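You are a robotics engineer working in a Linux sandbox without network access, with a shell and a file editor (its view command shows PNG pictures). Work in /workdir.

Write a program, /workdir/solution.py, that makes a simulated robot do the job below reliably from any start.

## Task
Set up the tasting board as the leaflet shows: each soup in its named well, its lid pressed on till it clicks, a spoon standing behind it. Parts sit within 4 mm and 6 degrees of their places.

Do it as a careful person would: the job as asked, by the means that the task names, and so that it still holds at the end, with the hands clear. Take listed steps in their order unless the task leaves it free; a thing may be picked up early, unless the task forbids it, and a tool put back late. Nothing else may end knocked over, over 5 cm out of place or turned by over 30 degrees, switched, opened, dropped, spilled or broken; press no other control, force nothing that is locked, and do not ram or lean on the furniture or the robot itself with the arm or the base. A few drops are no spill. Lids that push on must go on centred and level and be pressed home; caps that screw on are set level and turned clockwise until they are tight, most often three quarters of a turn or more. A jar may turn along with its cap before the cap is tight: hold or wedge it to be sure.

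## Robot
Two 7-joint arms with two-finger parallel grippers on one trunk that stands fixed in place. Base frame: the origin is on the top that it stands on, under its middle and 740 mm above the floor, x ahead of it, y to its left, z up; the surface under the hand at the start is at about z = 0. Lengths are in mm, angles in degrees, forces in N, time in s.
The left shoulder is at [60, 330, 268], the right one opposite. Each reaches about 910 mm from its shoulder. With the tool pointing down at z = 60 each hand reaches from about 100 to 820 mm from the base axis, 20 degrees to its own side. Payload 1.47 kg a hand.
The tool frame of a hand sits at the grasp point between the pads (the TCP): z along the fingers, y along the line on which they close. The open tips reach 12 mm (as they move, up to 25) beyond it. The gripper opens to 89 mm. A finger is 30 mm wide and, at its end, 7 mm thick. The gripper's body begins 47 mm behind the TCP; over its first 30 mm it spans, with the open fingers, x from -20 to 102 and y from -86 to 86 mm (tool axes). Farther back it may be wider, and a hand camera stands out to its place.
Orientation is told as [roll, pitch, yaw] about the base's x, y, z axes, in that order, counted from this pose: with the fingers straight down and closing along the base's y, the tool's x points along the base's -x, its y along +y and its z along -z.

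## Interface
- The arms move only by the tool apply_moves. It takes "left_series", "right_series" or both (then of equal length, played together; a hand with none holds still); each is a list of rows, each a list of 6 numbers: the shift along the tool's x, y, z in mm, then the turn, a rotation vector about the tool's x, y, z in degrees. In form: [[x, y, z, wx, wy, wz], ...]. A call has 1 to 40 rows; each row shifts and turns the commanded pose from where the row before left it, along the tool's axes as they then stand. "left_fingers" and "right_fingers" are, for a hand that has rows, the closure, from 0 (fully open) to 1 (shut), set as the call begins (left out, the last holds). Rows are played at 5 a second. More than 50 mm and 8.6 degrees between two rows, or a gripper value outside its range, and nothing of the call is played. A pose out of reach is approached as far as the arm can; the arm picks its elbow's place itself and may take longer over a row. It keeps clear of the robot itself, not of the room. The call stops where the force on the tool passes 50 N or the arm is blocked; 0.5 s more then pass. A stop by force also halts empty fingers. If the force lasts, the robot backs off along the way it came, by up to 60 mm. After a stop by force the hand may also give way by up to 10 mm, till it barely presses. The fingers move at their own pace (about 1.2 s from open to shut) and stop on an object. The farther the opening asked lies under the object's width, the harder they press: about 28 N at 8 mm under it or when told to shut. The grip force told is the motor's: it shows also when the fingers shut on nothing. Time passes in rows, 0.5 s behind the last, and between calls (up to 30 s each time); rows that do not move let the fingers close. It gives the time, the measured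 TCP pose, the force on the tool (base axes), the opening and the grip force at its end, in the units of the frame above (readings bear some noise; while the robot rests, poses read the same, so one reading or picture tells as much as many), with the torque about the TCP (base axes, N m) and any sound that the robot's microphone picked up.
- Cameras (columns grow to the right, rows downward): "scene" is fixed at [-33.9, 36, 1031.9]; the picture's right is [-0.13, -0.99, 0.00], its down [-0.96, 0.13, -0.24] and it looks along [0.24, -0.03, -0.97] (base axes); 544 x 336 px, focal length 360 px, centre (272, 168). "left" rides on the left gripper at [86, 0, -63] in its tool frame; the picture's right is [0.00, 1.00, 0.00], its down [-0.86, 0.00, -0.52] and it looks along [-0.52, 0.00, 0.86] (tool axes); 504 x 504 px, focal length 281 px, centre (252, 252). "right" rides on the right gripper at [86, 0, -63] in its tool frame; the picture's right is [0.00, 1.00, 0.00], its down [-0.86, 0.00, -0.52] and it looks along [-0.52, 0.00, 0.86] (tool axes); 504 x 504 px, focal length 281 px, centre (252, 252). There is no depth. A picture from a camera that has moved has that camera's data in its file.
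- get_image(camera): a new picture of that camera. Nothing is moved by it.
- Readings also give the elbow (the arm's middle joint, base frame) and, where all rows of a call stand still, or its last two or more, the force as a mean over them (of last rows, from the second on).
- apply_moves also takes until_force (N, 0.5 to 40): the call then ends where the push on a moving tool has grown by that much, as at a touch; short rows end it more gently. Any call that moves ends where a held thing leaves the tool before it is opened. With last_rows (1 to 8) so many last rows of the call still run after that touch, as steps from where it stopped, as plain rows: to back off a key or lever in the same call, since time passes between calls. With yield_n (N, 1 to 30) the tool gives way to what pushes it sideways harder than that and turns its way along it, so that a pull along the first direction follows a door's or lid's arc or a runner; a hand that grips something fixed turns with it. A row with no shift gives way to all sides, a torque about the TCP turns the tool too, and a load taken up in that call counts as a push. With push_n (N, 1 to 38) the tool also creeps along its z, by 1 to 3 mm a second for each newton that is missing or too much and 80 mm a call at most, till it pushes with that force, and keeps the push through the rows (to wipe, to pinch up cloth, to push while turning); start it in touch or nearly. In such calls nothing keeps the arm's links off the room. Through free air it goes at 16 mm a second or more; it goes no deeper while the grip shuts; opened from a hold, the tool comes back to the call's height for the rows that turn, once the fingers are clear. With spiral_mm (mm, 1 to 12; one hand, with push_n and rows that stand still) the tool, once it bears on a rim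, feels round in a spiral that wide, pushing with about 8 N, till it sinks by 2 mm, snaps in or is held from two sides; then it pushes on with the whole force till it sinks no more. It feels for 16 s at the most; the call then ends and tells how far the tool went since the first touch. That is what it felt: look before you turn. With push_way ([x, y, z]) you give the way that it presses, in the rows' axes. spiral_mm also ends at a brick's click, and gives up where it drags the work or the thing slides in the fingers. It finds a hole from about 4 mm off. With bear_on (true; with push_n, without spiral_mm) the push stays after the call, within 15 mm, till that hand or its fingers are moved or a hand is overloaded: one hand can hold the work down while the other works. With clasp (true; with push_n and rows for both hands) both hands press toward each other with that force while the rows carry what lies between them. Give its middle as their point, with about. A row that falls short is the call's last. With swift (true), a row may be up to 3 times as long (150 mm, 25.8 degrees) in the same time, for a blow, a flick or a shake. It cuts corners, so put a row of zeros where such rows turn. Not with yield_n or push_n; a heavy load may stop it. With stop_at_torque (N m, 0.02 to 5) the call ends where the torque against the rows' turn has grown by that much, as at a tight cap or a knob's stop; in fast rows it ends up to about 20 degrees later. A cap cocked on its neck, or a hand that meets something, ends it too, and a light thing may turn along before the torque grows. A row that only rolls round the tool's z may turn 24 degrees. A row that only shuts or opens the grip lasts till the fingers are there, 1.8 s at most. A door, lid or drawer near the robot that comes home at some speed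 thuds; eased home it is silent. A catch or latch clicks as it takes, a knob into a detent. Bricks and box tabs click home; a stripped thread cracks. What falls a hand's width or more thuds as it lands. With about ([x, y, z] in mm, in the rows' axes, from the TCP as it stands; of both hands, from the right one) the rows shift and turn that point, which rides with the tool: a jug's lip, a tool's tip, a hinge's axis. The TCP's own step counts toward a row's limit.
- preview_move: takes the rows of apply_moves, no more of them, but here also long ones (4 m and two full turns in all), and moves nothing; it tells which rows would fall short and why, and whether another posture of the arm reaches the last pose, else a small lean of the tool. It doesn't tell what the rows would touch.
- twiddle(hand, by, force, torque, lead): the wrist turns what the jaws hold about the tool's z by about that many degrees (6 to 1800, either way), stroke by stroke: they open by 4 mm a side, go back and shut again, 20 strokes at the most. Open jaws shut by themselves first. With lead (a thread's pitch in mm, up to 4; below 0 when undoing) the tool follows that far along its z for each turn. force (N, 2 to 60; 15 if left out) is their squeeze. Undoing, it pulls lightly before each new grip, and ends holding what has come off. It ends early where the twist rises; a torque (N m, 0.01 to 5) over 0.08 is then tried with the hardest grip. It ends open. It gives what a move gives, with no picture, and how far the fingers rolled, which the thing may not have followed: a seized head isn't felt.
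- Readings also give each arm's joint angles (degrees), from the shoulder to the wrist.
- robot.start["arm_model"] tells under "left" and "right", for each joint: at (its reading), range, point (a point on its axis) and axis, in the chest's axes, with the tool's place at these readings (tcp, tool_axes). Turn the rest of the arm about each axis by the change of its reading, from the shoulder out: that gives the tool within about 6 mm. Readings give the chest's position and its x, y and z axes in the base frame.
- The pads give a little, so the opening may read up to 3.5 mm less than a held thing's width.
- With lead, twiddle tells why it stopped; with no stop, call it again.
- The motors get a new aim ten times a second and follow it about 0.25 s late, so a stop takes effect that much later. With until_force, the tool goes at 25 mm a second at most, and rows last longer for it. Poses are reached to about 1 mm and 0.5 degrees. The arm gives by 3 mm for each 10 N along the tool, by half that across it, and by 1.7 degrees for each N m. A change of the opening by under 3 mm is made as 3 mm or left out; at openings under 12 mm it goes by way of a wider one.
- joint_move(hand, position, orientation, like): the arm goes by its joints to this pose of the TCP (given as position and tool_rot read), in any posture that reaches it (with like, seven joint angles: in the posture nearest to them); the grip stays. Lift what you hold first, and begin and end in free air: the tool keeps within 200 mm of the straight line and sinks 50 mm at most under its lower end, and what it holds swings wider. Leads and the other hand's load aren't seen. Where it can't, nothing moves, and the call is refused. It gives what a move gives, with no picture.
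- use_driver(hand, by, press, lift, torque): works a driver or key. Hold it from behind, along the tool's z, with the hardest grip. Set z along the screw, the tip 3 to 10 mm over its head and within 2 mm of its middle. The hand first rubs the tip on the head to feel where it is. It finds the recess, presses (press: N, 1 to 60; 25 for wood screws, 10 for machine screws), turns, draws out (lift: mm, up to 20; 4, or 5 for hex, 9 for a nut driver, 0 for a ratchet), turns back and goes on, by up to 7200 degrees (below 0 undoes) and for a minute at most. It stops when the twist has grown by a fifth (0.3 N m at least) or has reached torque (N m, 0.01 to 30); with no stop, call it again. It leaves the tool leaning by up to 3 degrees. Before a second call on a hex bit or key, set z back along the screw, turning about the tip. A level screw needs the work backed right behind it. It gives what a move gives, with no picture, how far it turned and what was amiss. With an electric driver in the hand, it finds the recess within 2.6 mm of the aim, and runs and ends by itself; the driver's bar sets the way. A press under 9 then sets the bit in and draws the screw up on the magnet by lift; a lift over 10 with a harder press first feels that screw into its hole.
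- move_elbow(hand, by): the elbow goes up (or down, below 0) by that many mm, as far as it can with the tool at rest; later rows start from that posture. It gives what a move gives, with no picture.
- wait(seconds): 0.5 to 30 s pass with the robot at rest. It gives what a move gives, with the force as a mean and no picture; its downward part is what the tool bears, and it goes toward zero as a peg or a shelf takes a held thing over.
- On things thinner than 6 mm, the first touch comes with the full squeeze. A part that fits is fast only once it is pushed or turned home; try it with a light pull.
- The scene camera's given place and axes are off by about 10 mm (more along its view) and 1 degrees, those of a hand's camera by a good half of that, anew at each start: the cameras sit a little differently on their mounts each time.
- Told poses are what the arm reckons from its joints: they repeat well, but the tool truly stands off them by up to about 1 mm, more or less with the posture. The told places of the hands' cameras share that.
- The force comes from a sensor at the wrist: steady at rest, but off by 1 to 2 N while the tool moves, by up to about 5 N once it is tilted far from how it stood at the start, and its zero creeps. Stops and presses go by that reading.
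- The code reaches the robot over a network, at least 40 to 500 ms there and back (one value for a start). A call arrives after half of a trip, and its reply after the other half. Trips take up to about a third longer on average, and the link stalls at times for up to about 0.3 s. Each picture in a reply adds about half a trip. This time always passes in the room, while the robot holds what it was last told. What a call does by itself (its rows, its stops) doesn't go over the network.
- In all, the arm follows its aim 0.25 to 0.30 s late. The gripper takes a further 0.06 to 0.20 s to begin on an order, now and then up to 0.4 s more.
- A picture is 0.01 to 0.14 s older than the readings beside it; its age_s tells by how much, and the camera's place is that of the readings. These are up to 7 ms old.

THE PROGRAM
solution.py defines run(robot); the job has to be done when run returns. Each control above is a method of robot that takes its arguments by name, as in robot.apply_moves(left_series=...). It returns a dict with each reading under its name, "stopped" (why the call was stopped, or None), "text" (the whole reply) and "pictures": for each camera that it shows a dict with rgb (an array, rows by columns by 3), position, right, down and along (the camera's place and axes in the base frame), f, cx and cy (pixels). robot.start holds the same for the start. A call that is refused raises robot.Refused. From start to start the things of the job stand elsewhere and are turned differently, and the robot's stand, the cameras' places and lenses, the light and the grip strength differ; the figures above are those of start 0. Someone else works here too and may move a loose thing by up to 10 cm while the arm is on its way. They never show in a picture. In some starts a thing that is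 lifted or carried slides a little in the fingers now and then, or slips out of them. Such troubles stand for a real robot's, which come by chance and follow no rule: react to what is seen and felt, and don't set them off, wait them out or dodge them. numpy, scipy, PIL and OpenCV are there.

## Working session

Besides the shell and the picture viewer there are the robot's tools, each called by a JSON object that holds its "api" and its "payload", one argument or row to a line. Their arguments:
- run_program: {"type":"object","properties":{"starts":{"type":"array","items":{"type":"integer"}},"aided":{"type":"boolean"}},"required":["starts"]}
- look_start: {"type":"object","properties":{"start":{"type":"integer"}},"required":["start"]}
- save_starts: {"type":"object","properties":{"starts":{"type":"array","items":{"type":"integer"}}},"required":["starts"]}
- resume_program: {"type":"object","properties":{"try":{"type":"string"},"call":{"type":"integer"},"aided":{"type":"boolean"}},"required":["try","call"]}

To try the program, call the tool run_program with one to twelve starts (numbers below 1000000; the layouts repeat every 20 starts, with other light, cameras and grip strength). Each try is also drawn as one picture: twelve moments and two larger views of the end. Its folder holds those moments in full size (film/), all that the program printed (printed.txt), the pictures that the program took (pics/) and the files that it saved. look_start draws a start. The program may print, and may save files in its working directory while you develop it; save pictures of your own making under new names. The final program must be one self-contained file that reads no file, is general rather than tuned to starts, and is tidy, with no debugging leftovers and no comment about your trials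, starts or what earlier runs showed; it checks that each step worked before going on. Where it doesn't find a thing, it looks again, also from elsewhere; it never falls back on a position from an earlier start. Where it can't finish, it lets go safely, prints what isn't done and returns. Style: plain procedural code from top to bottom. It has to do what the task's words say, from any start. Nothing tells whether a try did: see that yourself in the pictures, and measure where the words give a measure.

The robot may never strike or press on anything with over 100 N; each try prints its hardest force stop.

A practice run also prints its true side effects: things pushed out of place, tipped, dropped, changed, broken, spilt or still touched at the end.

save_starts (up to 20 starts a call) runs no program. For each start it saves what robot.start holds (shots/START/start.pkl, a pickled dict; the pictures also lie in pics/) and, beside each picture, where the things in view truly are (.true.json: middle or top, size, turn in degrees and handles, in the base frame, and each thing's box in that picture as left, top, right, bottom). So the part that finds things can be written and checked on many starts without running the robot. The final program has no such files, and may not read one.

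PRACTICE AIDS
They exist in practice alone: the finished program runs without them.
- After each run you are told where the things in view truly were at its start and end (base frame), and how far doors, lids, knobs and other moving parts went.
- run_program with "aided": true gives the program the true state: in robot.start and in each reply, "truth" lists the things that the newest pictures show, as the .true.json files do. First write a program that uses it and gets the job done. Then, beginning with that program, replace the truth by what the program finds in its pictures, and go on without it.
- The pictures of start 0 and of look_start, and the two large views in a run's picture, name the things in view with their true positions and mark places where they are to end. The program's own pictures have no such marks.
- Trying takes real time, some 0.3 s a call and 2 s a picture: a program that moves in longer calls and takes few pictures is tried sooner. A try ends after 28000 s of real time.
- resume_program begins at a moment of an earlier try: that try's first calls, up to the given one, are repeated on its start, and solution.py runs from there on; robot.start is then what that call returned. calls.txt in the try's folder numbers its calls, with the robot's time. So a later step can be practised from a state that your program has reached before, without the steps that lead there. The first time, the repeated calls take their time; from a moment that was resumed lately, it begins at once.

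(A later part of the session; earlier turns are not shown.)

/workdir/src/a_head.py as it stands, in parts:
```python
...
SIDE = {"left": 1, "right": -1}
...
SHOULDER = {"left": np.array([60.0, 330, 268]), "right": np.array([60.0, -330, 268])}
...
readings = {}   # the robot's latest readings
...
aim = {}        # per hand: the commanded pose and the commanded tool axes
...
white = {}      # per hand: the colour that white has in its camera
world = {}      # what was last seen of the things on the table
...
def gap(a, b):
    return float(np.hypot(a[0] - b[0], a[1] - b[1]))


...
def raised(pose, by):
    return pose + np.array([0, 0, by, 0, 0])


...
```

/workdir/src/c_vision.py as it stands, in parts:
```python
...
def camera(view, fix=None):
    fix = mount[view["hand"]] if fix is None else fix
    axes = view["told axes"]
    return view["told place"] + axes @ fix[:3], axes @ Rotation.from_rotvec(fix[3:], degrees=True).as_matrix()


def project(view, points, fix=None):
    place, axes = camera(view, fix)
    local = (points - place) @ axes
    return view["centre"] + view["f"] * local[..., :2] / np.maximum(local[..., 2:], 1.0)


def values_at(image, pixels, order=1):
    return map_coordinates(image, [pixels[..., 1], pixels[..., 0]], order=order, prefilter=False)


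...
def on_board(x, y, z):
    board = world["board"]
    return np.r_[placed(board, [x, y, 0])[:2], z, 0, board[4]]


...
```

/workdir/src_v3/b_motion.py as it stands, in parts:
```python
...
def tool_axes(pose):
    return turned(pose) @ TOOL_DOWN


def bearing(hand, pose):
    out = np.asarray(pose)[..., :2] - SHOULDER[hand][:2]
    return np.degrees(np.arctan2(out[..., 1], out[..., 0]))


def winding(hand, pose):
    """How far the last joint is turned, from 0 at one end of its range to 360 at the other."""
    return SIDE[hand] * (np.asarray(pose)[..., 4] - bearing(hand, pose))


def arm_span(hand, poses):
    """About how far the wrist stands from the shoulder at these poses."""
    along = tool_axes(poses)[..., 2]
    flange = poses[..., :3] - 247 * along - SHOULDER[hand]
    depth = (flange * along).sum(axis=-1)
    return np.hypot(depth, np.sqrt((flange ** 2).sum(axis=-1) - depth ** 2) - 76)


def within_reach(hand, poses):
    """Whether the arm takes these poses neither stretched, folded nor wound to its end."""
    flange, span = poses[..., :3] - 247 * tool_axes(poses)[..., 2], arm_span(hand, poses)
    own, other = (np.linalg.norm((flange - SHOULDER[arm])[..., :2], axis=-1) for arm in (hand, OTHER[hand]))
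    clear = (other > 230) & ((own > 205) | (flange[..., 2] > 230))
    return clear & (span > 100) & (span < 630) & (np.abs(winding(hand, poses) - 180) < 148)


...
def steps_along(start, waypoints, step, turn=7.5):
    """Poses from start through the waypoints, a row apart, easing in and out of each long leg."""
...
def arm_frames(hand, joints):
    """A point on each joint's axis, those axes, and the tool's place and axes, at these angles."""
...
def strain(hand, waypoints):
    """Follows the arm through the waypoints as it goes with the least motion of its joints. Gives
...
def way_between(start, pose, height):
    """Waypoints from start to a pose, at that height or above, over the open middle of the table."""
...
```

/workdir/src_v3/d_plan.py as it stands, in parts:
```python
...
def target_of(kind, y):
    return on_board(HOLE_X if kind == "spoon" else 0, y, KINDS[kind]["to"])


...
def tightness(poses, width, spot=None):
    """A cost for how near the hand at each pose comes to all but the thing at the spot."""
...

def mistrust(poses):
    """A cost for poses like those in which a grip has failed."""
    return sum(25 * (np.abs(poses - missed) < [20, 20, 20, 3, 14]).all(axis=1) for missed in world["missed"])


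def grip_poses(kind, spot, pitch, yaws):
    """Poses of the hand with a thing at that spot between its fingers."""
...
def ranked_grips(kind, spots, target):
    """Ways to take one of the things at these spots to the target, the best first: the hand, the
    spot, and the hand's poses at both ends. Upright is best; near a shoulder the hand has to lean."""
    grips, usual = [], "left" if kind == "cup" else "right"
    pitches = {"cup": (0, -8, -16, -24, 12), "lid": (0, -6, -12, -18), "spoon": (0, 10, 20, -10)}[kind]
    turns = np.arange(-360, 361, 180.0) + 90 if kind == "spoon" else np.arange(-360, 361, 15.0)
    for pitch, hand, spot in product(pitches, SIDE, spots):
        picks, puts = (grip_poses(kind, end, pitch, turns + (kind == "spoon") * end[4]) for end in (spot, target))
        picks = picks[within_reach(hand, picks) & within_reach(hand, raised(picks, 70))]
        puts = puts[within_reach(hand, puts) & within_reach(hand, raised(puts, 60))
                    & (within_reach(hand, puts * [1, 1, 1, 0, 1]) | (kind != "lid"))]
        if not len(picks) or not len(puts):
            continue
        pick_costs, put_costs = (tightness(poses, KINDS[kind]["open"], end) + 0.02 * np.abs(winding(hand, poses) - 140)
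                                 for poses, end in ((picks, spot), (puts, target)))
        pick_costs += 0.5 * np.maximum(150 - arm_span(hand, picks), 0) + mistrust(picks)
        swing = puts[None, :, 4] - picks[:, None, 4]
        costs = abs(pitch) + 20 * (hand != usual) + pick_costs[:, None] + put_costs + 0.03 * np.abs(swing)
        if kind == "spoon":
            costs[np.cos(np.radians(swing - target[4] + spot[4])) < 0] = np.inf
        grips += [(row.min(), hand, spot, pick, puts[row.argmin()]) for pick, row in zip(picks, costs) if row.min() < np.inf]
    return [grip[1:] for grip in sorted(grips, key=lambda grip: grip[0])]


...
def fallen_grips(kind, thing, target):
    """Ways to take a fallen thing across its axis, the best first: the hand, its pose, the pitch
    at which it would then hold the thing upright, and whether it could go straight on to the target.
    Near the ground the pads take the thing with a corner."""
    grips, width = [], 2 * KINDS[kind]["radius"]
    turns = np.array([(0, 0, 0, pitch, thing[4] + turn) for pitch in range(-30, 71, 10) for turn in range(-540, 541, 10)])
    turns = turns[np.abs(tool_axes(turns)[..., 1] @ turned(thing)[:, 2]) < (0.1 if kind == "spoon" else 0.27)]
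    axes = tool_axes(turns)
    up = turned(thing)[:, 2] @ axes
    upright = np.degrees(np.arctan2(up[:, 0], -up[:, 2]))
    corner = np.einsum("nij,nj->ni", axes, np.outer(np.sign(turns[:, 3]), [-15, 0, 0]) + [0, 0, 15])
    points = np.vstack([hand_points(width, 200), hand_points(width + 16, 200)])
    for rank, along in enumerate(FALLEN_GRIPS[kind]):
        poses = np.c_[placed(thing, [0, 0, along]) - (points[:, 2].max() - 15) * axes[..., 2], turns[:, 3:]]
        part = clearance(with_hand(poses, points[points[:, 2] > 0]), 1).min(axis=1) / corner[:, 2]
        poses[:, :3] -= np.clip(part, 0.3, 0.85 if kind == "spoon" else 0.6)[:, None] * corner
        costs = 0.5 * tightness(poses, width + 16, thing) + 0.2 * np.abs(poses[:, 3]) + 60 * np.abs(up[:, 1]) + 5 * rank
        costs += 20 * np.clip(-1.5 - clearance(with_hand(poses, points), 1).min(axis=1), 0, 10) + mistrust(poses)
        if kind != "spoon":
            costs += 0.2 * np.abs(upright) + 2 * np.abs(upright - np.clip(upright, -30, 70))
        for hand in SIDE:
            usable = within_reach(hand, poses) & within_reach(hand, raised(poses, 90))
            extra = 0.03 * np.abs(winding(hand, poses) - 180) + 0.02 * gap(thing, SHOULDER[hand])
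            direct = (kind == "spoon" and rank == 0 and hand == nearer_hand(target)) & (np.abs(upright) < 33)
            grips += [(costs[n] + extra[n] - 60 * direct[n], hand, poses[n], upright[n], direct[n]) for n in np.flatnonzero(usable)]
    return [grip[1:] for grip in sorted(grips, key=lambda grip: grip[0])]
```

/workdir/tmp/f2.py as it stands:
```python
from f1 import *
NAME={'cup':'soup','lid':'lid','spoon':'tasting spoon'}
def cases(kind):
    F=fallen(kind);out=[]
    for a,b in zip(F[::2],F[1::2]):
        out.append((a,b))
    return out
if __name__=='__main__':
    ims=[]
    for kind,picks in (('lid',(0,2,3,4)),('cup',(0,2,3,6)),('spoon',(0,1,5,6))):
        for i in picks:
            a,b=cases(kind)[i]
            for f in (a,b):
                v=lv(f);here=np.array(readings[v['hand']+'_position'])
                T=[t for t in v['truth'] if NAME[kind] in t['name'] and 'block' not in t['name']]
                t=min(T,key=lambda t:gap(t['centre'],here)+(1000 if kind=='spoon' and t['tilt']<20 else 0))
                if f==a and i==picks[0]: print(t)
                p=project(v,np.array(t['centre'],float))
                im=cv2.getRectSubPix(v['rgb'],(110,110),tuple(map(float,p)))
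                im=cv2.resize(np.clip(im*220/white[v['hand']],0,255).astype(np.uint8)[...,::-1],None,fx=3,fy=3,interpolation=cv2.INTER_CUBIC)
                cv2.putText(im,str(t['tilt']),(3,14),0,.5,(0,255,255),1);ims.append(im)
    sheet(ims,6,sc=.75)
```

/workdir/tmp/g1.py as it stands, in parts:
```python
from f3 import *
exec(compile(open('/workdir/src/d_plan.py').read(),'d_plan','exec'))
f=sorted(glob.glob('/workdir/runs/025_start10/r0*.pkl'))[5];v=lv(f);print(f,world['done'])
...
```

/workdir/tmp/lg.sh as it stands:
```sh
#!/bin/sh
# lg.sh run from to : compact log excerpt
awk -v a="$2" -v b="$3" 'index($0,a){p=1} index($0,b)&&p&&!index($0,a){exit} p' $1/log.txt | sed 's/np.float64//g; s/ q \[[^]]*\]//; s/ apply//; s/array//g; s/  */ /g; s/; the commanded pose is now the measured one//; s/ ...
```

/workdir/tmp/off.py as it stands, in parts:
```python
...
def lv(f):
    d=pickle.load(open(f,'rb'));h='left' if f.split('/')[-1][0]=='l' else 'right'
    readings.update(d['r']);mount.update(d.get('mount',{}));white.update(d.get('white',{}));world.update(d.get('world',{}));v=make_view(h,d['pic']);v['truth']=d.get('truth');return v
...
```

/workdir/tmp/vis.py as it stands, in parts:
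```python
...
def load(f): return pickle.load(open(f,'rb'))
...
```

View /workdir/tmp/a.png

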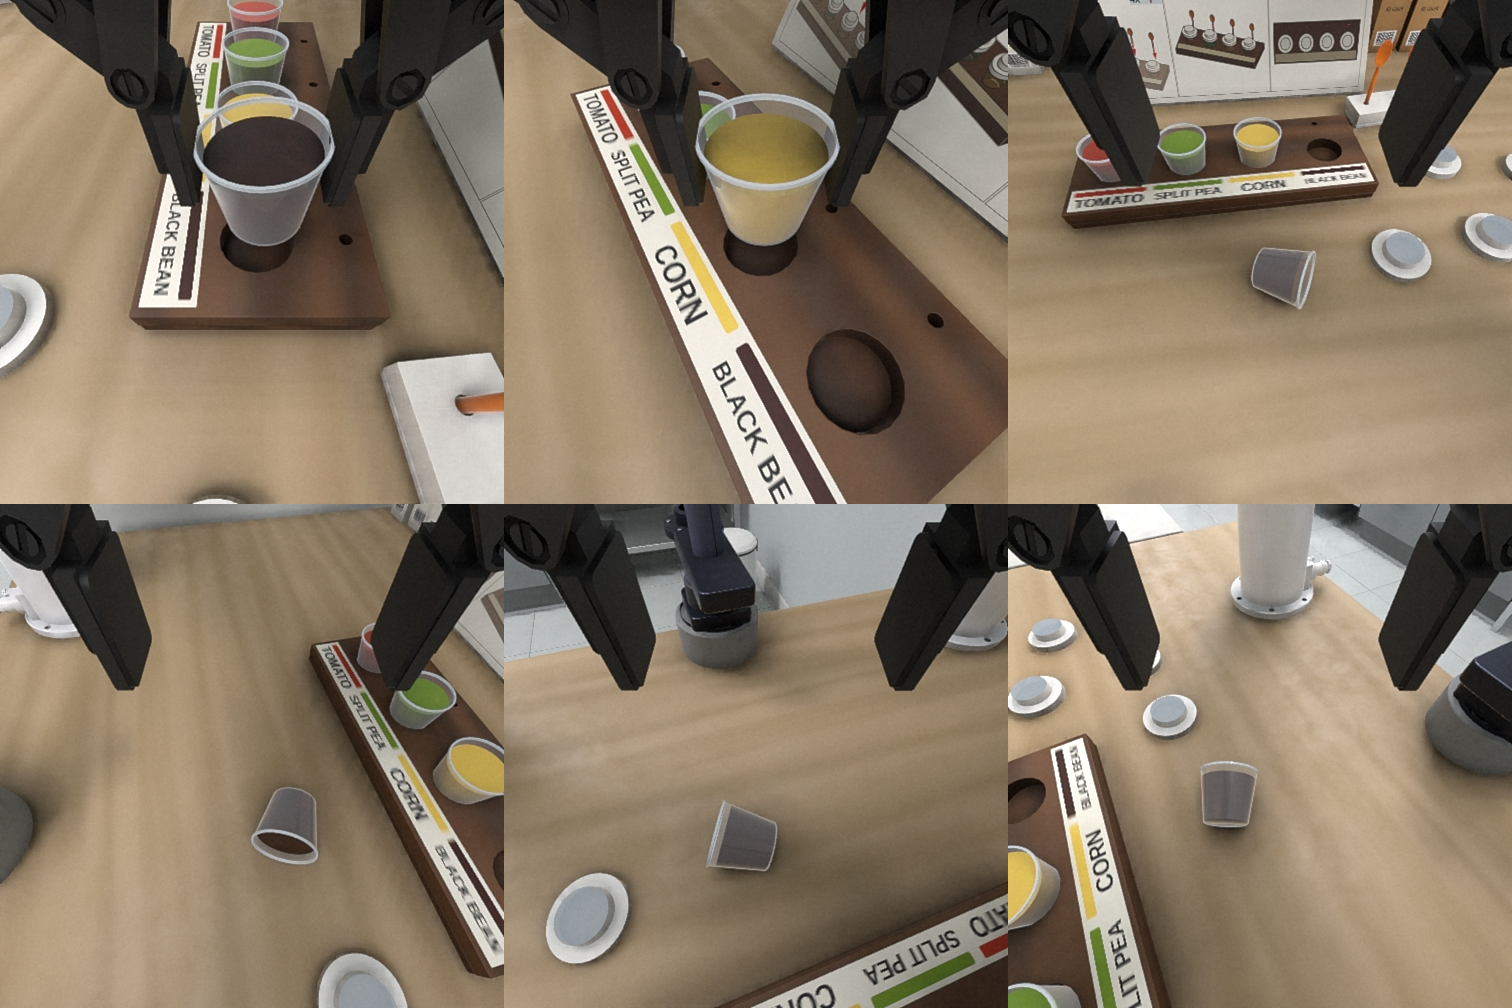

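```bash
cd /workdir/tmp && cat > h3.py <<'EOF'
from off import *
import collections
S=collections.defaultdict(list)
def chroma(v,pts):
    px=project(v,np.array(pts,float))
    if not (values_at(v['free'],px,0)>0).all(): return None
    c=np.median([values_at(v['rgb'][...,b],px) for b in range(3)],axis=1);l=np.log(c/white[v['hand']]+.03);return [l[0]-l[1],l[2]-l[1],l[1]]
for run in sorted(glob.glob('/workdir/runs/016_*')+glob.glob('/workdir/runs/030_*')+glob.glob('/workdir/runs/015_start[39]')):
    for f in sorted(glob.glob(run+'/*.pkl'),key=lambda f:int(f.split('/')[-1][1:-4]))[:22]:
        d=pickle.load(open(f,'rb'))
        if not d['tag'] or d['tag'][0] not in('survey','fetch'): continue
        v=lv(f);cam=camera(v)[0]
        for t in v['truth'] or []:
            c=np.array(t['centre'],float);w=(cam-c)[:2];g=np.linalg.norm(w);w=np.r_[w/g,0]
            if 'soup' in t['name'] and t['tilt']<3 and c[2]<25 and 0.9<g/cam[2]<2 and g<330:
                n=t['name'].split()[0]
                for key,pts in ((' side',[c+w*20+[0,0,z] for z in(-10,-6,-2)]),(' top',[c+[x,y,14] for x in(-5,5) for y in(-5,5)])):
                    r=chroma(v,pts)
                    if r: S[n+key].append(r)
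                r=chroma(v,[(c+w*45)*[1,1,0]])
                if r: S['wood'].append(r)
            if 'lid' in t['name'] and c[2]<12 and g<250:
                for key,pts in (('dome',[c+[x,y,8] for x in(-5,5) for y in(-5,5)]),('flange',[c+w*24+[0,0,-1.5]])):
                    r=chroma(v,pts)
                    if r: S[key].append(r)
        r=chroma(v,[on_board(30,y,22.6)[:3] for y in (-80,0,80)])
        if r: S['board'].append(r)
for k in sorted(S): print(k,len(S[k]),*[np.percentile(np.array(S[k])[:,i],[4,50,96]) for i in range(3)])
EOF
python3 h3.py; cat f3.py
```

```text
black side 14 [0.03 0.07 0.09] [-0.03  0.    0.02] [-1.47 -1.17 -1.02]
black top 7 [0.06 0.18 0.22] [-0.01  0.02  0.03] [-1.43 -1.37 -0.91]
board 15 [0.1  0.18 0.19] [-0.1  -0.07 -0.01] [-1.17 -1.06 -0.76]
corn side 16 [0.09 0.13 0.16] [-0.35 -0.27 -0.18] [-1.08 -0.91 -0.69]
corn top 10 [0.12 0.13 0.15] [-0.68 -0.62 -0.51] [-0.49 -0.4  -0.18]
dome 74 [-0.07 -0.05 -0.03] [0.04 0.08 0.09] [-0.48 -0.36 -0.07]
flange 74 [-0.03 -0.01  0.01] [-0.01  0.04  0.05] [-0.33 -0.1   0.12]
split side 7 [-0.04 -0.03 -0.02] [-0.28 -0.19 -0.16] [-1.22 -1.15 -0.96]
split top 6 [-0.22 -0.19 -0.14] [-0.76 -0.61 -0.35] [-0.68 -0.61 -0.42]
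tomato side 2 [0.3 0.3 0.3] [-0.02 -0.02 -0.01] [-1.1  -1.05 -1.  ]
tomato top 2 [0.66 0.69 0.72] [-0.11 -0.09 -0.08] [-1.38 -1.29 -1.21]
wood 53 [0.08 0.13 0.15] [-0.23 -0.19 -0.12] [-1.03 -0.68 -0.44]
from f2 import *
exec(compile(open('/workdir/src/c_stray.py').read(),'c_stray','exec'))
CEN={'cup':-22,'lid':1.6,'spoon':45.5}
def overlay(v,kind,pose,size=120):
    mid=placed(pose,[0,0,SHAPES[kind][0]]);p=project(v,mid)
    im=cv2.getRectSubPix(v['rgb'],(size,size),tuple(map(float,p)))
    im=cv2.resize(np.clip(im*220/white[v['hand']],0,255).astype(np.uint8)[...,::-1],None,fx=2,fy=2,interpolation=cv2.INTER_CUBIC)
    for q in project(v,placed(pose,SHAPES[kind][1][:,0])): cv2.circle(im,tuple(np.rint((q-p+(size-1)/2)*2+.5).astype(int).tolist()),1,(255,0,255),-1)
    return im
if __name__=='__main__':
  ims=[]
  for kind in sys.argv[1:]:
    for a,b in cases(kind):
        views=[lv(a),lv(b)];here=np.array(readings[views[0]['hand']+'_position'])
        T={tuple(t['centre']):t for v in views for t in v['truth'] if NAME[kind] in t['name'] and 'block' not in t['name']}
        T=[t for t in T.values() if not(kind=='spoon' and t['tilt']<20) and t['centre'][0]<world['middle'][0]+TABLE_BACK]
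        T.sort(key=lambda t:gap(t['centre'],here))
        for t in T:
            if gap(t['centre'],here)>100: continue
            others=[np.array(o['centre']) for o in T if gap(o['centre'],t['centre'])>5]
            if kind!='cup': world['done']=[('cup',y) for y in WELL_YS]
            t0=time.time();pose,e=locate(views,kind,here,130,others);c=0
            if pose is None: print(a[14:],'none');continue
            pose[:3]=placed(pose,[0,0,-SHAPES[kind][0]])
            err=placed(pose,[0,0,CEN[kind]])-t['centre']
            print(a[14:17],a[-8:-4],t['name'][:6],t['tilt'],'->',err.round(),pose[3:].round(),'%.2f %.0fs'%(e,time.time()-t0),'BAD' if np.linalg.norm(err)>6 or abs(pose[3]-t["tilt"])>15 else '')
            if np.linalg.norm(err)>6 or abs(pose[3]-t["tilt"])>15: ims+=[overlay(v,kind,pose) for v in views]
  if ims: sheet(ims[:24],6)
```

```bash
cd /workdir && sh tmp/lg.sh runs/030_start8 "== serve spoon -40" "== deliver" 200 | head -14; grep -n "spoons" runs/030_start8/log.txt | sed "s/.*'block'/block/" | cut -c1-200; grep -A60 "== serve cup 40" runs/030_start2/log.txt | grep -v "^   # [hms]" | sed 's/ F \[[^]]*\]//; s/_fingers//' | cut -c1-230 | head -48
```

```text
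== serve spoon -40
== fetch spoon -40
 # choose_grip spoon -> ('right', ([ 617.1, -180.3, 6. , 0. , -24.5]), ([ 617.1, -180.3, 79. , 20. , -114.5]), ([468.7, 53. , 82. , 20. , -90. ])) cpu 0.11
324 r {'right': 0.66} [616.7, -181.1, 132.9] [-0.4, 20.0, -114.9] F [-0.4, 0.5, -0.3] w 30.0 t 560.2 
325 r PIC spoon d[1.3, 1.1, -80.9] z[6.0, 97.0] yaw-115.0 tilt0
 # sight spoon -40 -> None cpu 0.01
== fetch spoon -40
 # choose_grip spoon -> ('right', ([ 635.7, -140.4, 6. , 0. , -24.6]), ([ 635.7, -140.4, 79. , 0. , -294.6]), ([ 468.7, 53. , 82. , 0. , -270. ])) cpu 0.07
327 r {'right': 0.66} [635.8, -141.7, 148.1] [0.2, 0.2, 65.1] F [-0.3, -0.1, -0.2] w 30.0 t 569.7 
328 r {'right': 0.66} [635.9, -141.6, 132.8] [0.1, 0.2, 65.1] F [-0.4, 0.1, -0.5] w 30.0 t 570.8 
329 r PIC spoon d[0.1, 1.6, -80.8] z[6.0, 97.0] yaw-115.0 tilt0
 # sight spoon -40 -> [ 634.8 -140.8 6. 0. -24.6] cpu 0.01
330 r [634.5, -142.1, 112.0] [0.1, 0.2, 65.1] F [-0.1, 0.3, -0.6] w 30.0 t 572.9 
331 r PIC spoon d[1.5, 2.1, -60.0] z[6.0, 97.0] yaw-115.0 tilt0
block: array([ 607.5, -200.6,   22. ,    0. ,  -24.6]), 'spoons': [], 'done': [('cup', 120), ('cup', 40), ('cup', -40), ('cup', -120), ('lid', 120), ('lid', 40), ('lid', -40), ('lid', -120), ('spoon',
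== serve cup 40
== fetch cup 40
46 l apply  [367.5, 162.0, 260.2] [0.0, 0.1, -180.0] w 63.7 q [-21, -34, 41, 134, 22, 74, 8] t 69.3 
47 l joint  [349.9, 444.4, 330.4] [0.2, 0.1, 89.9] w 63.7 q [-39, -34, 13, 130, 7, 84, -119] t 72.7 
48 r PREVIEW right hand would fall short: row 5 (row 5: the arm would meet the other arm; short by 15.0 mm and 0.0 degrees; another posture of the arm reaches the 
49 r PREVIEW right hand would fall short: row 4, 7 (row 4: the arm would meet the other arm; short by 16.0 mm and 0.0 degrees; another posture of the arm reaches t
50 r PREVIEW right hand would fall short: row 5 (row 5: the arm would meet the other arm; short by 20.0 mm and 0.0 degrees; another posture of the arm reaches the 
51 r PREVIEW right hand would fall short: row 4, 7 (row 4: the arm would meet the other arm; short by 21.0 mm and 0.0 degrees; another posture of the arm reaches t
   # choose_grip cup -> ('left', array([151. , 218.2,  44.2,   0. ,   0. ]), array([151. , 218.2,  45.2,  -8. , 150. ]), array([368.3,  82.7,  54.2,  -8. , 135. ])) cpu 0.6
53 l apply {'left': 0.21} [150.7, 218.3, 99.9] [-0.1, -8.2, 149.9] w 69.7 q [28, -66, 27, 180, 26, 75, -2] t 78.9 
54 l PIC split d[-0.7, 0.7, -76.9] z[0.0, 45.0] yaw-96.0 tilt0
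55 l apply  [157.2, 214.7, 106.7] [0.8, -7.2, 150.2] w 69.7 q [56, -63, -14, 180, -10, 70, 25] t 82.6 ['the left forearm leant on something, up to 278 N', 'hardest press of base, trunk or arm so far: 277 N', 'stopped in row 3 (lef
56 l PIC split d[-7.2, 4.3, -83.7] z[0.0, 45.0] yaw-96.0 tilt0
57 l apply {'until_force': 4} [157.9, 216.1, 95.9] [0.0, -7.5, 151.0] w 69.7 q [61, -62, -21, 181, -17, 68, 31] t 85.4 ['the left forearm leant on something, up to 221 N', 'hardest press of base, trunk or arm so far: 277 N', 'stop
58 l apply {'left': 0.21} [158.0, 214.3, 97.2] [0.2, -7.4, 150.9] w 69.7 q [63, -63, -24, 180, -19, 69, 32] t 86.3 ['hardest press of base, trunk or arm so far: 277 N']
59 l apply  [158.3, 214.8, 102.1] [0.0, -7.5, 151.1] w 69.7 q [63, -64, -23, 180, -19, 70, 33] t 87.2 ['the left forearm leant on something, up to 29 N', 'hardest press of base, trunk or arm so far: 277 N']
== fetch cup 40
60 l apply  [160.3, 215.6, 108.6] [-0.5, -7.5, 151.5] w 69.7 q [60, -63, -18, 179, -14, 71, 30] t 90.0 ['the left forearm leant on something, up to 86 N', 'hardest press of base, trunk or arm so far: 277 N', 'stopped in row 2 (lef
61 l joint  [349.8, 444.1, 330.2] [0.1, -0.1, 90.2] w 69.7 q [-40, -34, 13, 130, 7, 84, -119] t 93.8 ['hardest press of base, trunk or arm so far: 277 N']
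62 r PREVIEW right hand would fall short: row 5 (row 5: the arm would meet the other arm; short by 16.0 mm and 0.0 degrees; another posture of the arm reaches the 
63 r PREVIEW right hand would fall short: row 4, 7 (row 4: the arm would meet the other arm; short by 17.0 mm and 0.0 degrees; another posture of the arm reaches t
64 r PREVIEW right hand would fall short: row 5 (row 5: the arm would meet the other arm; short by 21.0 mm and 0.0 degrees; another posture of the arm reaches the 
65 r PREVIEW right hand would fall short: row 4, 7 (row 4: the arm would meet the other arm; short by 21.0 mm and 0.0 degrees; another posture of the arm reaches t
   # choose_grip cup -> ('left', array([150.7, 218.7,  44.2,   0. ,   0. ]), array([150.7, 218.7,  45.2,  -8. , 165. ]), array([368.3,  82.7,  54.2,  -8. , 135. ])) cpu 0.5
67 l apply {'left': 0.21} [150.4, 218.9, 100.1] [-0.1, -8.2, 164.9] w 69.7 q [27, -68, 24, 181, 26, 75, 11] t 100.5 ['hardest press of base, trunk or arm so far: 277 N']
68 l PIC split d[-0.4, 0.1, -77.1] z[0.0, 45.0] yaw-96.0 tilt0
69 l apply  [150.6, 218.5, 99.3] [-0.1, -8.0, 164.9] w 69.7 q [27, -68, 24, 181, 26, 75, 11] t 102.1 ["left hand out of reach, approached as far as the arm can: row 2 (row 2: the arm would meet the robot's body; short by 7.0 mm an
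70 l PIC split d[-0.6, 0.5, -76.3] z[0.0, 45.0] yaw-96.0 tilt0
71 l apply {'until_force': 4} [150.6, 218.5, 99.3] [-0.1, -8.0, 164.9] w 69.7 q [27, -68, 24, 181, 26, 75, 11] t 103.4 ["left hand out of reach, approached as far as the arm can: row 1 (row 1: the arm would meet the robot's body; 
72 l apply {'left': 0.21} [150.6, 218.5, 99.3] [-0.1, -8.0, 164.9] w 69.7 q [27, -68, 24, 181, 26, 75, 11] t 104.3 ['hardest press of base, trunk or arm so far: 277 N']
73 l apply  [150.7, 218.4, 100.6] [0.0, -8.0, 164.9] w 69.7 q [27, -68, 24, 181, 26, 75, 11] t 105.2 ['hardest press of base, trunk or arm so far: 277 N']
== fetch cup 40
74 l apply  [271.0, 219.3, 259.8] [-0.1, -8.0, 164.9] w 69.7 q [12, -42, 11, 145, 8, 85, 3] t 108.2 ['hardest press of base, trunk or arm so far: 277 N']
75 l joint  [349.8, 444.6, 329.8] [0.0, 0.2, 89.9] w 69.7 q [-40, -34, 13, 130, 8, 83, -120] t 111.6 ['hardest press of base, trunk or arm so far: 277 N']
76 r PREVIEW right hand would fall short: row 5 (row 5: the arm would meet the other arm; short by 16.0 mm and 0.0 degrees; another posture of the arm reaches the 
77 r PREVIEW right hand would fall short: row 4, 7 (row 4: the arm would meet the other arm; short by 17.0 mm and 0.0 degrees; another posture of the arm reaches t
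78 r PREVIEW right hand would fall short: row 5 (row 5: the arm would meet the other arm; short by 21.0 mm and 0.0 degrees; another posture of the arm reaches the 
79 r PREVIEW right hand would fall short: row 4, 7 (row 4: the arm would meet the other arm; short by 21.0 mm and 0.0 degrees; another posture of the arm reaches t
   # choose_grip cup -> ('left', array([151. , 219. ,  44.2,   0. ,   0. ]), array([151. , 219. ,  45.2, -16. , 150. ]), array([368.3,  82.7,  54.2, -16. , 135. ])) cpu 0.57
81 l apply {'left': 0.21} [150.5, 218.7, 99.5] [-0.1, -16.2, 150.0] w 69.7 q [6, -62, 45, 173, 38, 82, -18] t 117.5 ['hardest press of base, trunk or arm so far: 277 N']
82 l PIC split d[-0.5, 0.3, -76.5] z[0.0, 45.0] yaw-96.0 tilt0
83 l apply  [150.6, 219.1, 80.8] [0.0, -16.1, 149.9] w 69.7 q [16, -51, 37, 176, 32, 71, -10] t 119.8 ['hardest press of base, trunk or arm so far: 277 N']
84 l PIC split d[-0.6, -0.1, -57.8] z[0.0, 45.0] yaw-96.0 tilt0
85 l apply {'until_force': 4} [151.2, 218.8, 55.7] [0.0, -16.1, 150.0] w 69.7 q [23, -42, 31, 178, 28, 59, -5] t 122.1 ['hardest press of base, trunk or arm so far: 277 N']
86 l apply {'until_force': 4} [151.0, 218.7, 46.3] [0.0, -16.1, 150.0] w 69.7 q [25, -38, 29, 179, 26, 55, -3] t 123.4 ['hardest press of base, trunk or arm so far: 277 N']
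87 l apply {'left': 0.48} [150.9, 218.8, 46.3] [0.0, -16.1, 149.9] w 50.4 q [25, -38, 29, 179, 26, 55, -3] t 125.7 ['hardest press of base, trunk or arm so far: 277 N']
== deliver left cup 40
89 l apply  [150.8, 218.7, 77.7] [0.0, -16.1, 150.0] w 50.4 q [25, -47, 26, 177, 24, 66, -2] t 127.9 ['hardest press of base, trunk or arm so far: 277 N']
```

```bash
cd /workdir/tmp && ls ../shots | tr '\n' ' '; ls ../shots/0 ../shots/0/pics; cat > k1.py <<'EOF'
from off import *
import json
for s in range(20):
    T={}
    for f in glob.glob(f'/workdir/shots/{s}/**/*.true.json',recursive=True):
        j=json.load(open(f));j=j if isinstance(j,list) else j.get('things',j)
        for t in j: T[(t['name'],tuple(t['centre']))]=t
    B=[k[1] for k in T if k[0]=='tasting board']
    near=[(k[0].split()[0],k[1][:2],round(min(gap(k[1],SHOULDER[h]) for h in SIDE))) for k in T if ('soup' in k[0] or 'lid' in k[0]) and min(gap(k[1],SHOULDER[h]) for h in SIDE)<200]
    print(s,B[:1],near)
EOF
python3 k1.py
```

```text
0 1 10 11 12 13 14 15 16 17 18 19 2 3 4 5 6 7 8 9 ../shots/0:
pics
start.pkl

../shots/0/pics:
000_left.json
000_left.png
000_left.true.json
000_right.json
000_right.png
000_right.true.json
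000_scene.json
000_scene.png
000_scene.true.json
0 [(319.0, -8.0, 12.0)] [('split', (230.0, 331.0), 170), ('black', (147.0, 239.0), 126), ('dome', (164.0, -241.0), 137), ('dome', (213.0, -355.0), 155)]
1 [(419.0, -8.0, 12.0)] [('dome', (242.0, -271.0), 191)]
2 [(369.0, 42.0, 12.0)] [('split', (150.0, 219.0), 143), ('corn', (191.0, 363.0), 135)]
3 [] [('tomato', (228.0, 227.0), 197), ('dome', (109.0, -225.0), 116)]
4 [(419.0, 42.0, 12.0)] [('corn', (242.0, 290.0), 186), ('dome', (195.0, -195.0), 191)]
5 [(369.0, 42.0, 12.0)] [('dome', (180.0, -285.0), 128)]
6 [(419.0, 92.0, 12.0)] [('dome', (188.0, -242.0), 155)]
7 [(419.0, -8.0, 12.0)] [('tomato', (216.0, 283.0), 163)]
8 [(419.0, 92.0, 12.0)] [('black', (195.0, 238.0), 163)]
9 [(419.0, 92.0, 12.0)] []
10 [(369.0, -8.0, 12.0)] [('corn', (130.0, 207.0), 142), ('black', (223.0, 299.0), 166), ('dome', (238.0, -239.0), 200), ('dome', (169.0, -329.0), 109)]
11 [(419.0, -8.0, 12.0)] [('dome', (204.0, -327.0), 144)]
12 [(369.0, 92.0, 12.0)] [('corn', (254.0, 312.0), 195), ('dome', (209.0, -260.0), 165)]
13 [(419.0, 192.0, 12.0)] []
14 [(419.0, 92.0, 12.0)] [('dome', (224.0, -232.0), 191)]
15 [] [('tomato', (207.0, 201.0), 196), ('dome', (184.0, -271.0), 137)]
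16 [(419.0, 92.0, 12.0)] [('tomato', (191.0, 223.0), 169), ('split', (245.0, 361.0), 188), ('dome', (214.0, -224.0), 187)]
17 [(369.0, -8.0, 12.0)] [('black', (130.0, 224.0), 127), ('dome', (191.0, -242.0), 158), ('dome', (204.0, -349.0), 145)]
18 [(419.0, -8.0, 12.0)] [('dome', (181.0, -186.0), 188)]
19 [(369.0, 42.0, 12.0)] [('dome', (251.0, -323.0), 191)]
```

```bash
cd /workdir && for r in runs/016_* runs/030_start[12458]; do echo "$r: $(grep -E "choose_grip (cup|lid)" $r/log.txt | sed -E "s/.*choose_grip (...) -> \('(.).*array\(\[ *([-0-9]+)[.0-9]* *, *([-0-9]+)[.0-9]* *, *[0-9.]+ *, *([-0-9]+)\.[0-9]* *, *([-0-9]+)\.[0-9]* *\]\), array.*/\1 \2(\3,\4)p\5/" | grep -v "p0$\|p-0$" | tr '\n' ';') maxq4 $(grep -E '^[0-9]+ l' $r/log.txt | grep -oE 'q \[[^]]*\]' | awk -F, '{if($4>m)m=$4}END{print m}') $(grep -E '^[0-9]+ r' $r/log.txt | grep -oE 'q \[[^]]*\]' | awk -F, '{if($4>m)m=$4}END{print m}') short: $(grep -c 'out of reach' $r/log.txt) el $(grep -o 'elbow-by [-0-9.]*' $r/log.txt)"; done; cat > tmp/k2.py <<'EOF'
from off import *
S=pickle.load(open('/workdir/shots/0/start.pkl','rb'));readings.update(S)
print(np.array(S['arm_model']['left']['range']))
world['middle']=np.array([369,42.])
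def follow(hand,way):
    joints=np.array([-39,-34,13,130,7,84,-119.]);out=[]
    start=np.array([350,444,330,0,90.])
    for pose in steps_along(start,way,10):
        points, axes, place, tool = arm_frames(hand, joints)
        error = np.r_[pose[:3] - place, 300 * Rotation.from_matrix(tool_axes(pose) @ tool.T).as_rotvec()]
        joints += np.degrees(np.linalg.lstsq(np.vstack([np.cross(axes, place - points).T, 300 * axes.T]), error, rcond=1e-3)[0])
        out.append(joints.copy())
    return np.array(out)
for spot in ((151,218),(130,224),(191,363)):
  spot=np.r_[spot,44.2,0,0]
  for pitch in (0,-8,-16,-24,-32,-40,12,24,32):
    best=[]
    for wind in range(45,316,15):
        pick=grip_poses('cup',spot,pitch,[bearing('left',spot)+wind])[0]
        best.append((arm_span('left',pick),wind,pick))
    sp,wind,pick=max(best,key=lambda b:b[0])
    J=follow('left',way_between(np.array([350,444,330,0,90.]),raised(pick,55),150)+[pick])
    print(spot[:2],pitch,wind,round(sp),J[-1].round(),J[:,3].max().round(),within_reach('left',pick))
EOF
cd tmp; python3 k2.py
```

```text
runs/016_start0: cup l(229,330)p-16;cup l(146,237)p-24;lid r(297,-377)p-6;lid r(216,-353)p-18;lid r(166,-237)p-18;lid r(216,-355)p-18; maxq4  177  178 short: 2 el elbow-by 393.0
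runs/016_start10: cup l(130,205)p-24;cup l(220,298)p-16;lid r(238,-237)p-6;lid r(172,-328)p-18; maxq4  175  181 short: 0 el elbow-by 410.59
runs/016_start13: cup l(169,271)p-24; maxq4  178  172 short: 0 el elbow-by 251.1
runs/016_start15: cup l(207,201)p-16;lid r(187,-267)p-18; maxq4  171  178 short: 0 el elbow-by 396.96
runs/016_start17: cup l(130,226)p-24;lid r(345,-302)p-12;lid r(192,-239)p-18;lid r(208,-350)p-18; maxq4  176  178 short: 0 el elbow-by 387.1
runs/016_start6: cup r(523,195)p-8;lid r(189,-238)p-18; maxq4  180  177 short: 0 el elbow-by 361.0
runs/030_start1: lid r(244,-269)p-12; maxq4  172  177 short: 0 el elbow-by 357.68
runs/030_start2: cup l(151,218)p-8;cup l(150,218)p-8;cup l(151,219)p-16;cup l(190,362)p-24;cup l(249,370)p-8;cup l(258,242)p-8;lid r(262,-265)p-6; maxq4  181  174 short: 2 el elbow-by 510.81
runs/030_start4: cup l(242,290)p-16;lid r(194,-192)p-12; maxq4  170  174 short: 0 el elbow-by 333.52
runs/030_start5: cup l(268,283)p-16;cup l(279,380)p-8;lid r(182,-281)p-18; maxq4  173  180 short: 0 el elbow-by 373.0
runs/030_start8: cup l(195,238)p-16;lid r(195,-173)p-6;lid r(271,-340)p-12; maxq4  174  175 short: 0 el elbow-by 432.92
[[-175.  175.]
 [-116.  118.]
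 [-175.  175.]
 [  -3.  181.]
 [-175.  175.]
 [ -95.  178.]
 [-175.  175.]]
[151. 218.] 0 210 72 [ 25. -99.  78. 189.  77.  97.  -5.] 189.0 False
[151. 218.] -8 180 108 [  9. -79.  72. 181.  66.  85. -42.] 181.0 True
[151. 218.] -16 180 144 [ -2. -69.  74. 174.  60.  82. -44.] 174.0 True
[151. 218.] -24 180 179 [-12. -62.  78. 168.  54.  81. -44.] 168.0 True
[151. 218.] -32 180 212 [-21. -56.  84. 162.  48.  82. -42.] 162.0 True
[151. 218.] -40 180 245 [-31. -51.  91. 156.  42.  83. -40.] 156.0 True
[151. 218.] 12 45 114 [  21.  -49.   35.  183.   40.   58. -169.] 183.0 True
[151. 218.] 24 45 159 [   8.  -30.   33.  175.   33.   59. -175.] 175.0 True
[151. 218.] 32 315 189 [   4. -131.   96.  161.   70.  132.   86.] 167.0 True
[130. 224.] 0 75 56 [  57. -100.   49.  198.   48.   88. -118.] 198.0 False
[130. 224.] -8 180 92 [ 21. -87.  72. 184.  67.  92. -40.] 184.0 False
[130. 224.] -16 180 127 [  8. -76.  74. 177.  61.  88. -44.] 177.0 True
[130. 224.] -24 180 162 [ -2. -67.  77. 171.  56.  85. -45.] 171.0 True
[130. 224.] -32 180 195 [-12. -60.  83. 165.  50.  85. -44.] 165.0 True
[130. 224.] -40 180 228 [-21. -55.  90. 159.  44.  85. -42.] 159.0 True
[130. 224.] 12 45 98 [  28.  -58.   36.  186.   41.   65. -170.] 186.0 False
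[130. 224.] 24 45 143 [  13.  -36.   35.  177.   35.   62. -177.] 177.0 True
[130. 224.] 32 45 174 [   7.  -24.   34.  172.   29.   63. -178.] 172.0 True
[191. 363.] 0 45 64 [ -15.  -86.   11.  197.   12.   70. -139.] 197.0 False
[191. 363.] -8 180 100 [-38. -62.  48. 185.  46.  65. -27.] 185.0 False
[191. 363.] -16 180 135 [-49. -48.  52. 179.  41.  63. -28.] 179.0 True
[191. 363.] -24 180 170 [-59. -37.  56. 172.  34.  63. -26.] 172.0 True
[191. 363.] -32 180 203 [-69. -27.  62. 167.  25.  64. -21.] 167.0 True
[191. 363.] -40 180 236 [-81. -14.  71. 161.  14.  65. -12.] 161.0 True
[191. 363.] 12 315 105 [ -48. -101.   85.  180.   73.  104.   99.] 180.0 True
[191. 363.] 24 45 150 [ -30.  -30.   -0.  178.   14.   54. -161.] 178.0 True
[191. 363.] 32 45 181 [ -32.  -19.   -2.  172.   15.   58. -166.] 172.0 True
```

```bash
cd /workdir && cat > tmp/e7.py <<'EOF'
import sys; sys.path.insert(0,'tmp'); from ed import *
sub('d_plan.py','''"cup": (0, -8, -16, -24, 12)''','''"cup": (0, -8, -16, -24, -32, 12)''')
sub('d_plan.py','''        pick_costs += 0.5 * np.maximum(150 - arm_span(hand, picks), 0) + mistrust(picks)
''','''        pick_costs += folding(hand, picks) + mistrust(picks)
''')
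sub('d_plan.py','''def mistrust(''','''def folding(hand, poses):
    """A cost for how tightly the arm folds on its way down to each pose. A folded arm may swing
    its elbow out, and the left one has the wall beside it."""
    span = np.minimum(arm_span(hand, poses), arm_span(hand, raised(poses, 55)))
    return 2 * np.maximum(165 - span, 0) if hand == "left" else 0.5 * np.maximum(150 - span, 0)


def mistrust(''')
sub('d_plan.py','''            extra = 0.03 * np.abs(winding(hand, poses) - 180) + 0.02 * gap(thing, SHOULDER[hand])''','''            extra = 0.03 * np.abs(winding(hand, poses) - 180) + 0.02 * gap(thing, SHOULDER[hand]) + folding(hand, poses)''')
EOF
python3 tmp/e7.py; cd tmp; cat > k3.py <<'EOF'
from off import *
import json,sys
S=pickle.load(open('/workdir/shots/0/start.pkl','rb'))
def room(pose,w,spot):return 30-np.sqrt(tightness(pose[None],w,spot)[0]*10)
for run in sys.argv[1:]:
  for f in sorted(glob.glob('/workdir/runs/'+run+'/*.pkl'),key=lambda f:int(f.split('/')[-1][1:-4]))[:45]:
    d=pickle.load(open(f,'rb'))
    if d['tag'] and d['tag'][:2]==('fetch','cup') and d['tag']!=world.get('tag'):
        readings.update(S);world.update(d['world']);world['tag']=d['tag'];y=d['tag'][2]
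        if world['soups'][y] not in world['cups']: continue
        spot=world['cups'][world['soups'][y]]
        if gap(spot,SHOULDER['left'])>200: continue
        for h,sd in SIDE.items():
            p=np.array([350,sd*max(sd*world['middle'][1]+400,340),330,0,sd*90.]);aim[h]=p,tool_axes(p)
        readings['left_joint angles']=[-39,-34,13,130,7,84,-119.];readings['right_joint angles']=[0,-35,0,130,0,85,-90.]
        out=[]
        for hand,_,pick,put in ranked_grips('cup',[spot],target_of('cup',y))[:5]:
            way = way_between(aim[hand][0], raised(pick, 55), 150) + [pick] + way_between(pick, put, 120)
            out.append('%s p%d y%d sp%d room%d/%d s%d'%(hand[0],pick[3],pick[4],min(arm_span(hand,pick),arm_span(hand,raised(pick,55))),room(pick,70,spot),room(put,70,put),strain(hand,way) if hand=='left' else -1))
        print(run,spot[:2].round(),' | '.join(out))
EOF
python3 k3.py 030_start2 016_start0 016_start10 016_start17 016_start13 030_start7 030_start8 030_start4
```

```text
030_start2 [151. 218.] l p-24 y90 sp163 room21/8 s1 | l p-32 y75 sp179 room25/7 s1 | l p-32 y90 sp194 room22/7 s1 | l p-24 y105 sp172 room15/8 s1 | l p-24 y135 sp178 room15/8 s1
030_start2 [190. 362.] l p-24 y195 sp168 room30/8 s0 | l p-24 y180 sp166 room26/8 s0 | l p-24 y210 sp165 room30/8 s0 | l p-24 y165 sp160 room26/8 s1 | l p-32 y195 sp202 room30/7 s0
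016_start0 [229. 331.] l p-16 y165 sp165 room30/9 s0 | l p-16 y180 sp167 room30/9 s0 | l p-16 y195 sp166 room30/9 s0 | l p-16 y210 sp160 room30/9 s1 | l p-16 y150 sp160 room24/9 s0
016_start0 [146. 238.] l p-32 y105 sp185 room30/7 s1 | l p-24 y135 sp160 room25/8 s1 | l p-32 y90 sp174 room24/7 s1 | l p-32 y135 sp194 room26/7 s1 | l p-32 y150 sp191 room26/7 s1
016_start10 [130. 206.] l p-24 y90 sp168 room30/8 s1 | l p-24 y105 sp175 room30/8 s1 | l p-24 y120 sp177 room30/8 s1 | l p-24 y135 sp174 room30/8 s1 | l p-24 y150 sp167 room28/8 s1
016_start10 [221. 299.] l p-16 y165 sp162 room30/9 s1 | l p-16 y180 sp161 room30/9 s1 | l p-16 y150 sp159 room30/9 s1 | l p-24 y120 sp173 room30/8 s1 | l p-24 y135 sp185 room30/8 s1
016_start17 [131. 226.] l p-32 y90 sp181 room29/7 s1 | l p-24 y120 sp160 room30/8 s1 | l p-32 y105 sp189 room30/7 s1 | l p-32 y120 sp193 room30/7 s1 | l p-32 y135 sp192 room30/7 s1
016_start13 [169. 271.] l p-32 y120 sp181 room29/7 s1 | l p-32 y135 sp189 room30/7 s1 | l p-32 y150 sp192 room30/7 s0 | l p-32 y165 sp190 room30/7 s0 | l p-32 y180 sp183 room30/7 s0
030_start7 [216. 282.] l p-24 y120 sp178 room26/20 s1 | l p-24 y210 sp174 room27/20 s0 | l p-24 y105 sp163 room29/20 s1 | l p-32 y105 sp191 room29/19 s1 | l p-24 y135 sp189 room18/20 s1
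030_start8 [196. 238.] l p-16 y150 sp162 room30/9 s1 | l p-16 y135 sp162 room30/9 s1 | l p-16 y165 sp160 room30/9 s1 | l p-24 y105 sp180 room30/8 s1 | l p-24 y90 sp166 room30/8 s1
030_start4 [242. 290.] l p-16 y150 sp182 room30/9 s0 | l p-16 y165 sp184 room30/9 s0 | l p-16 y180 sp183 room30/9 s0 | l p-16 y195 sp178 room30/9 s0 | l p-16 y210 sp170 room30/9 s1
```

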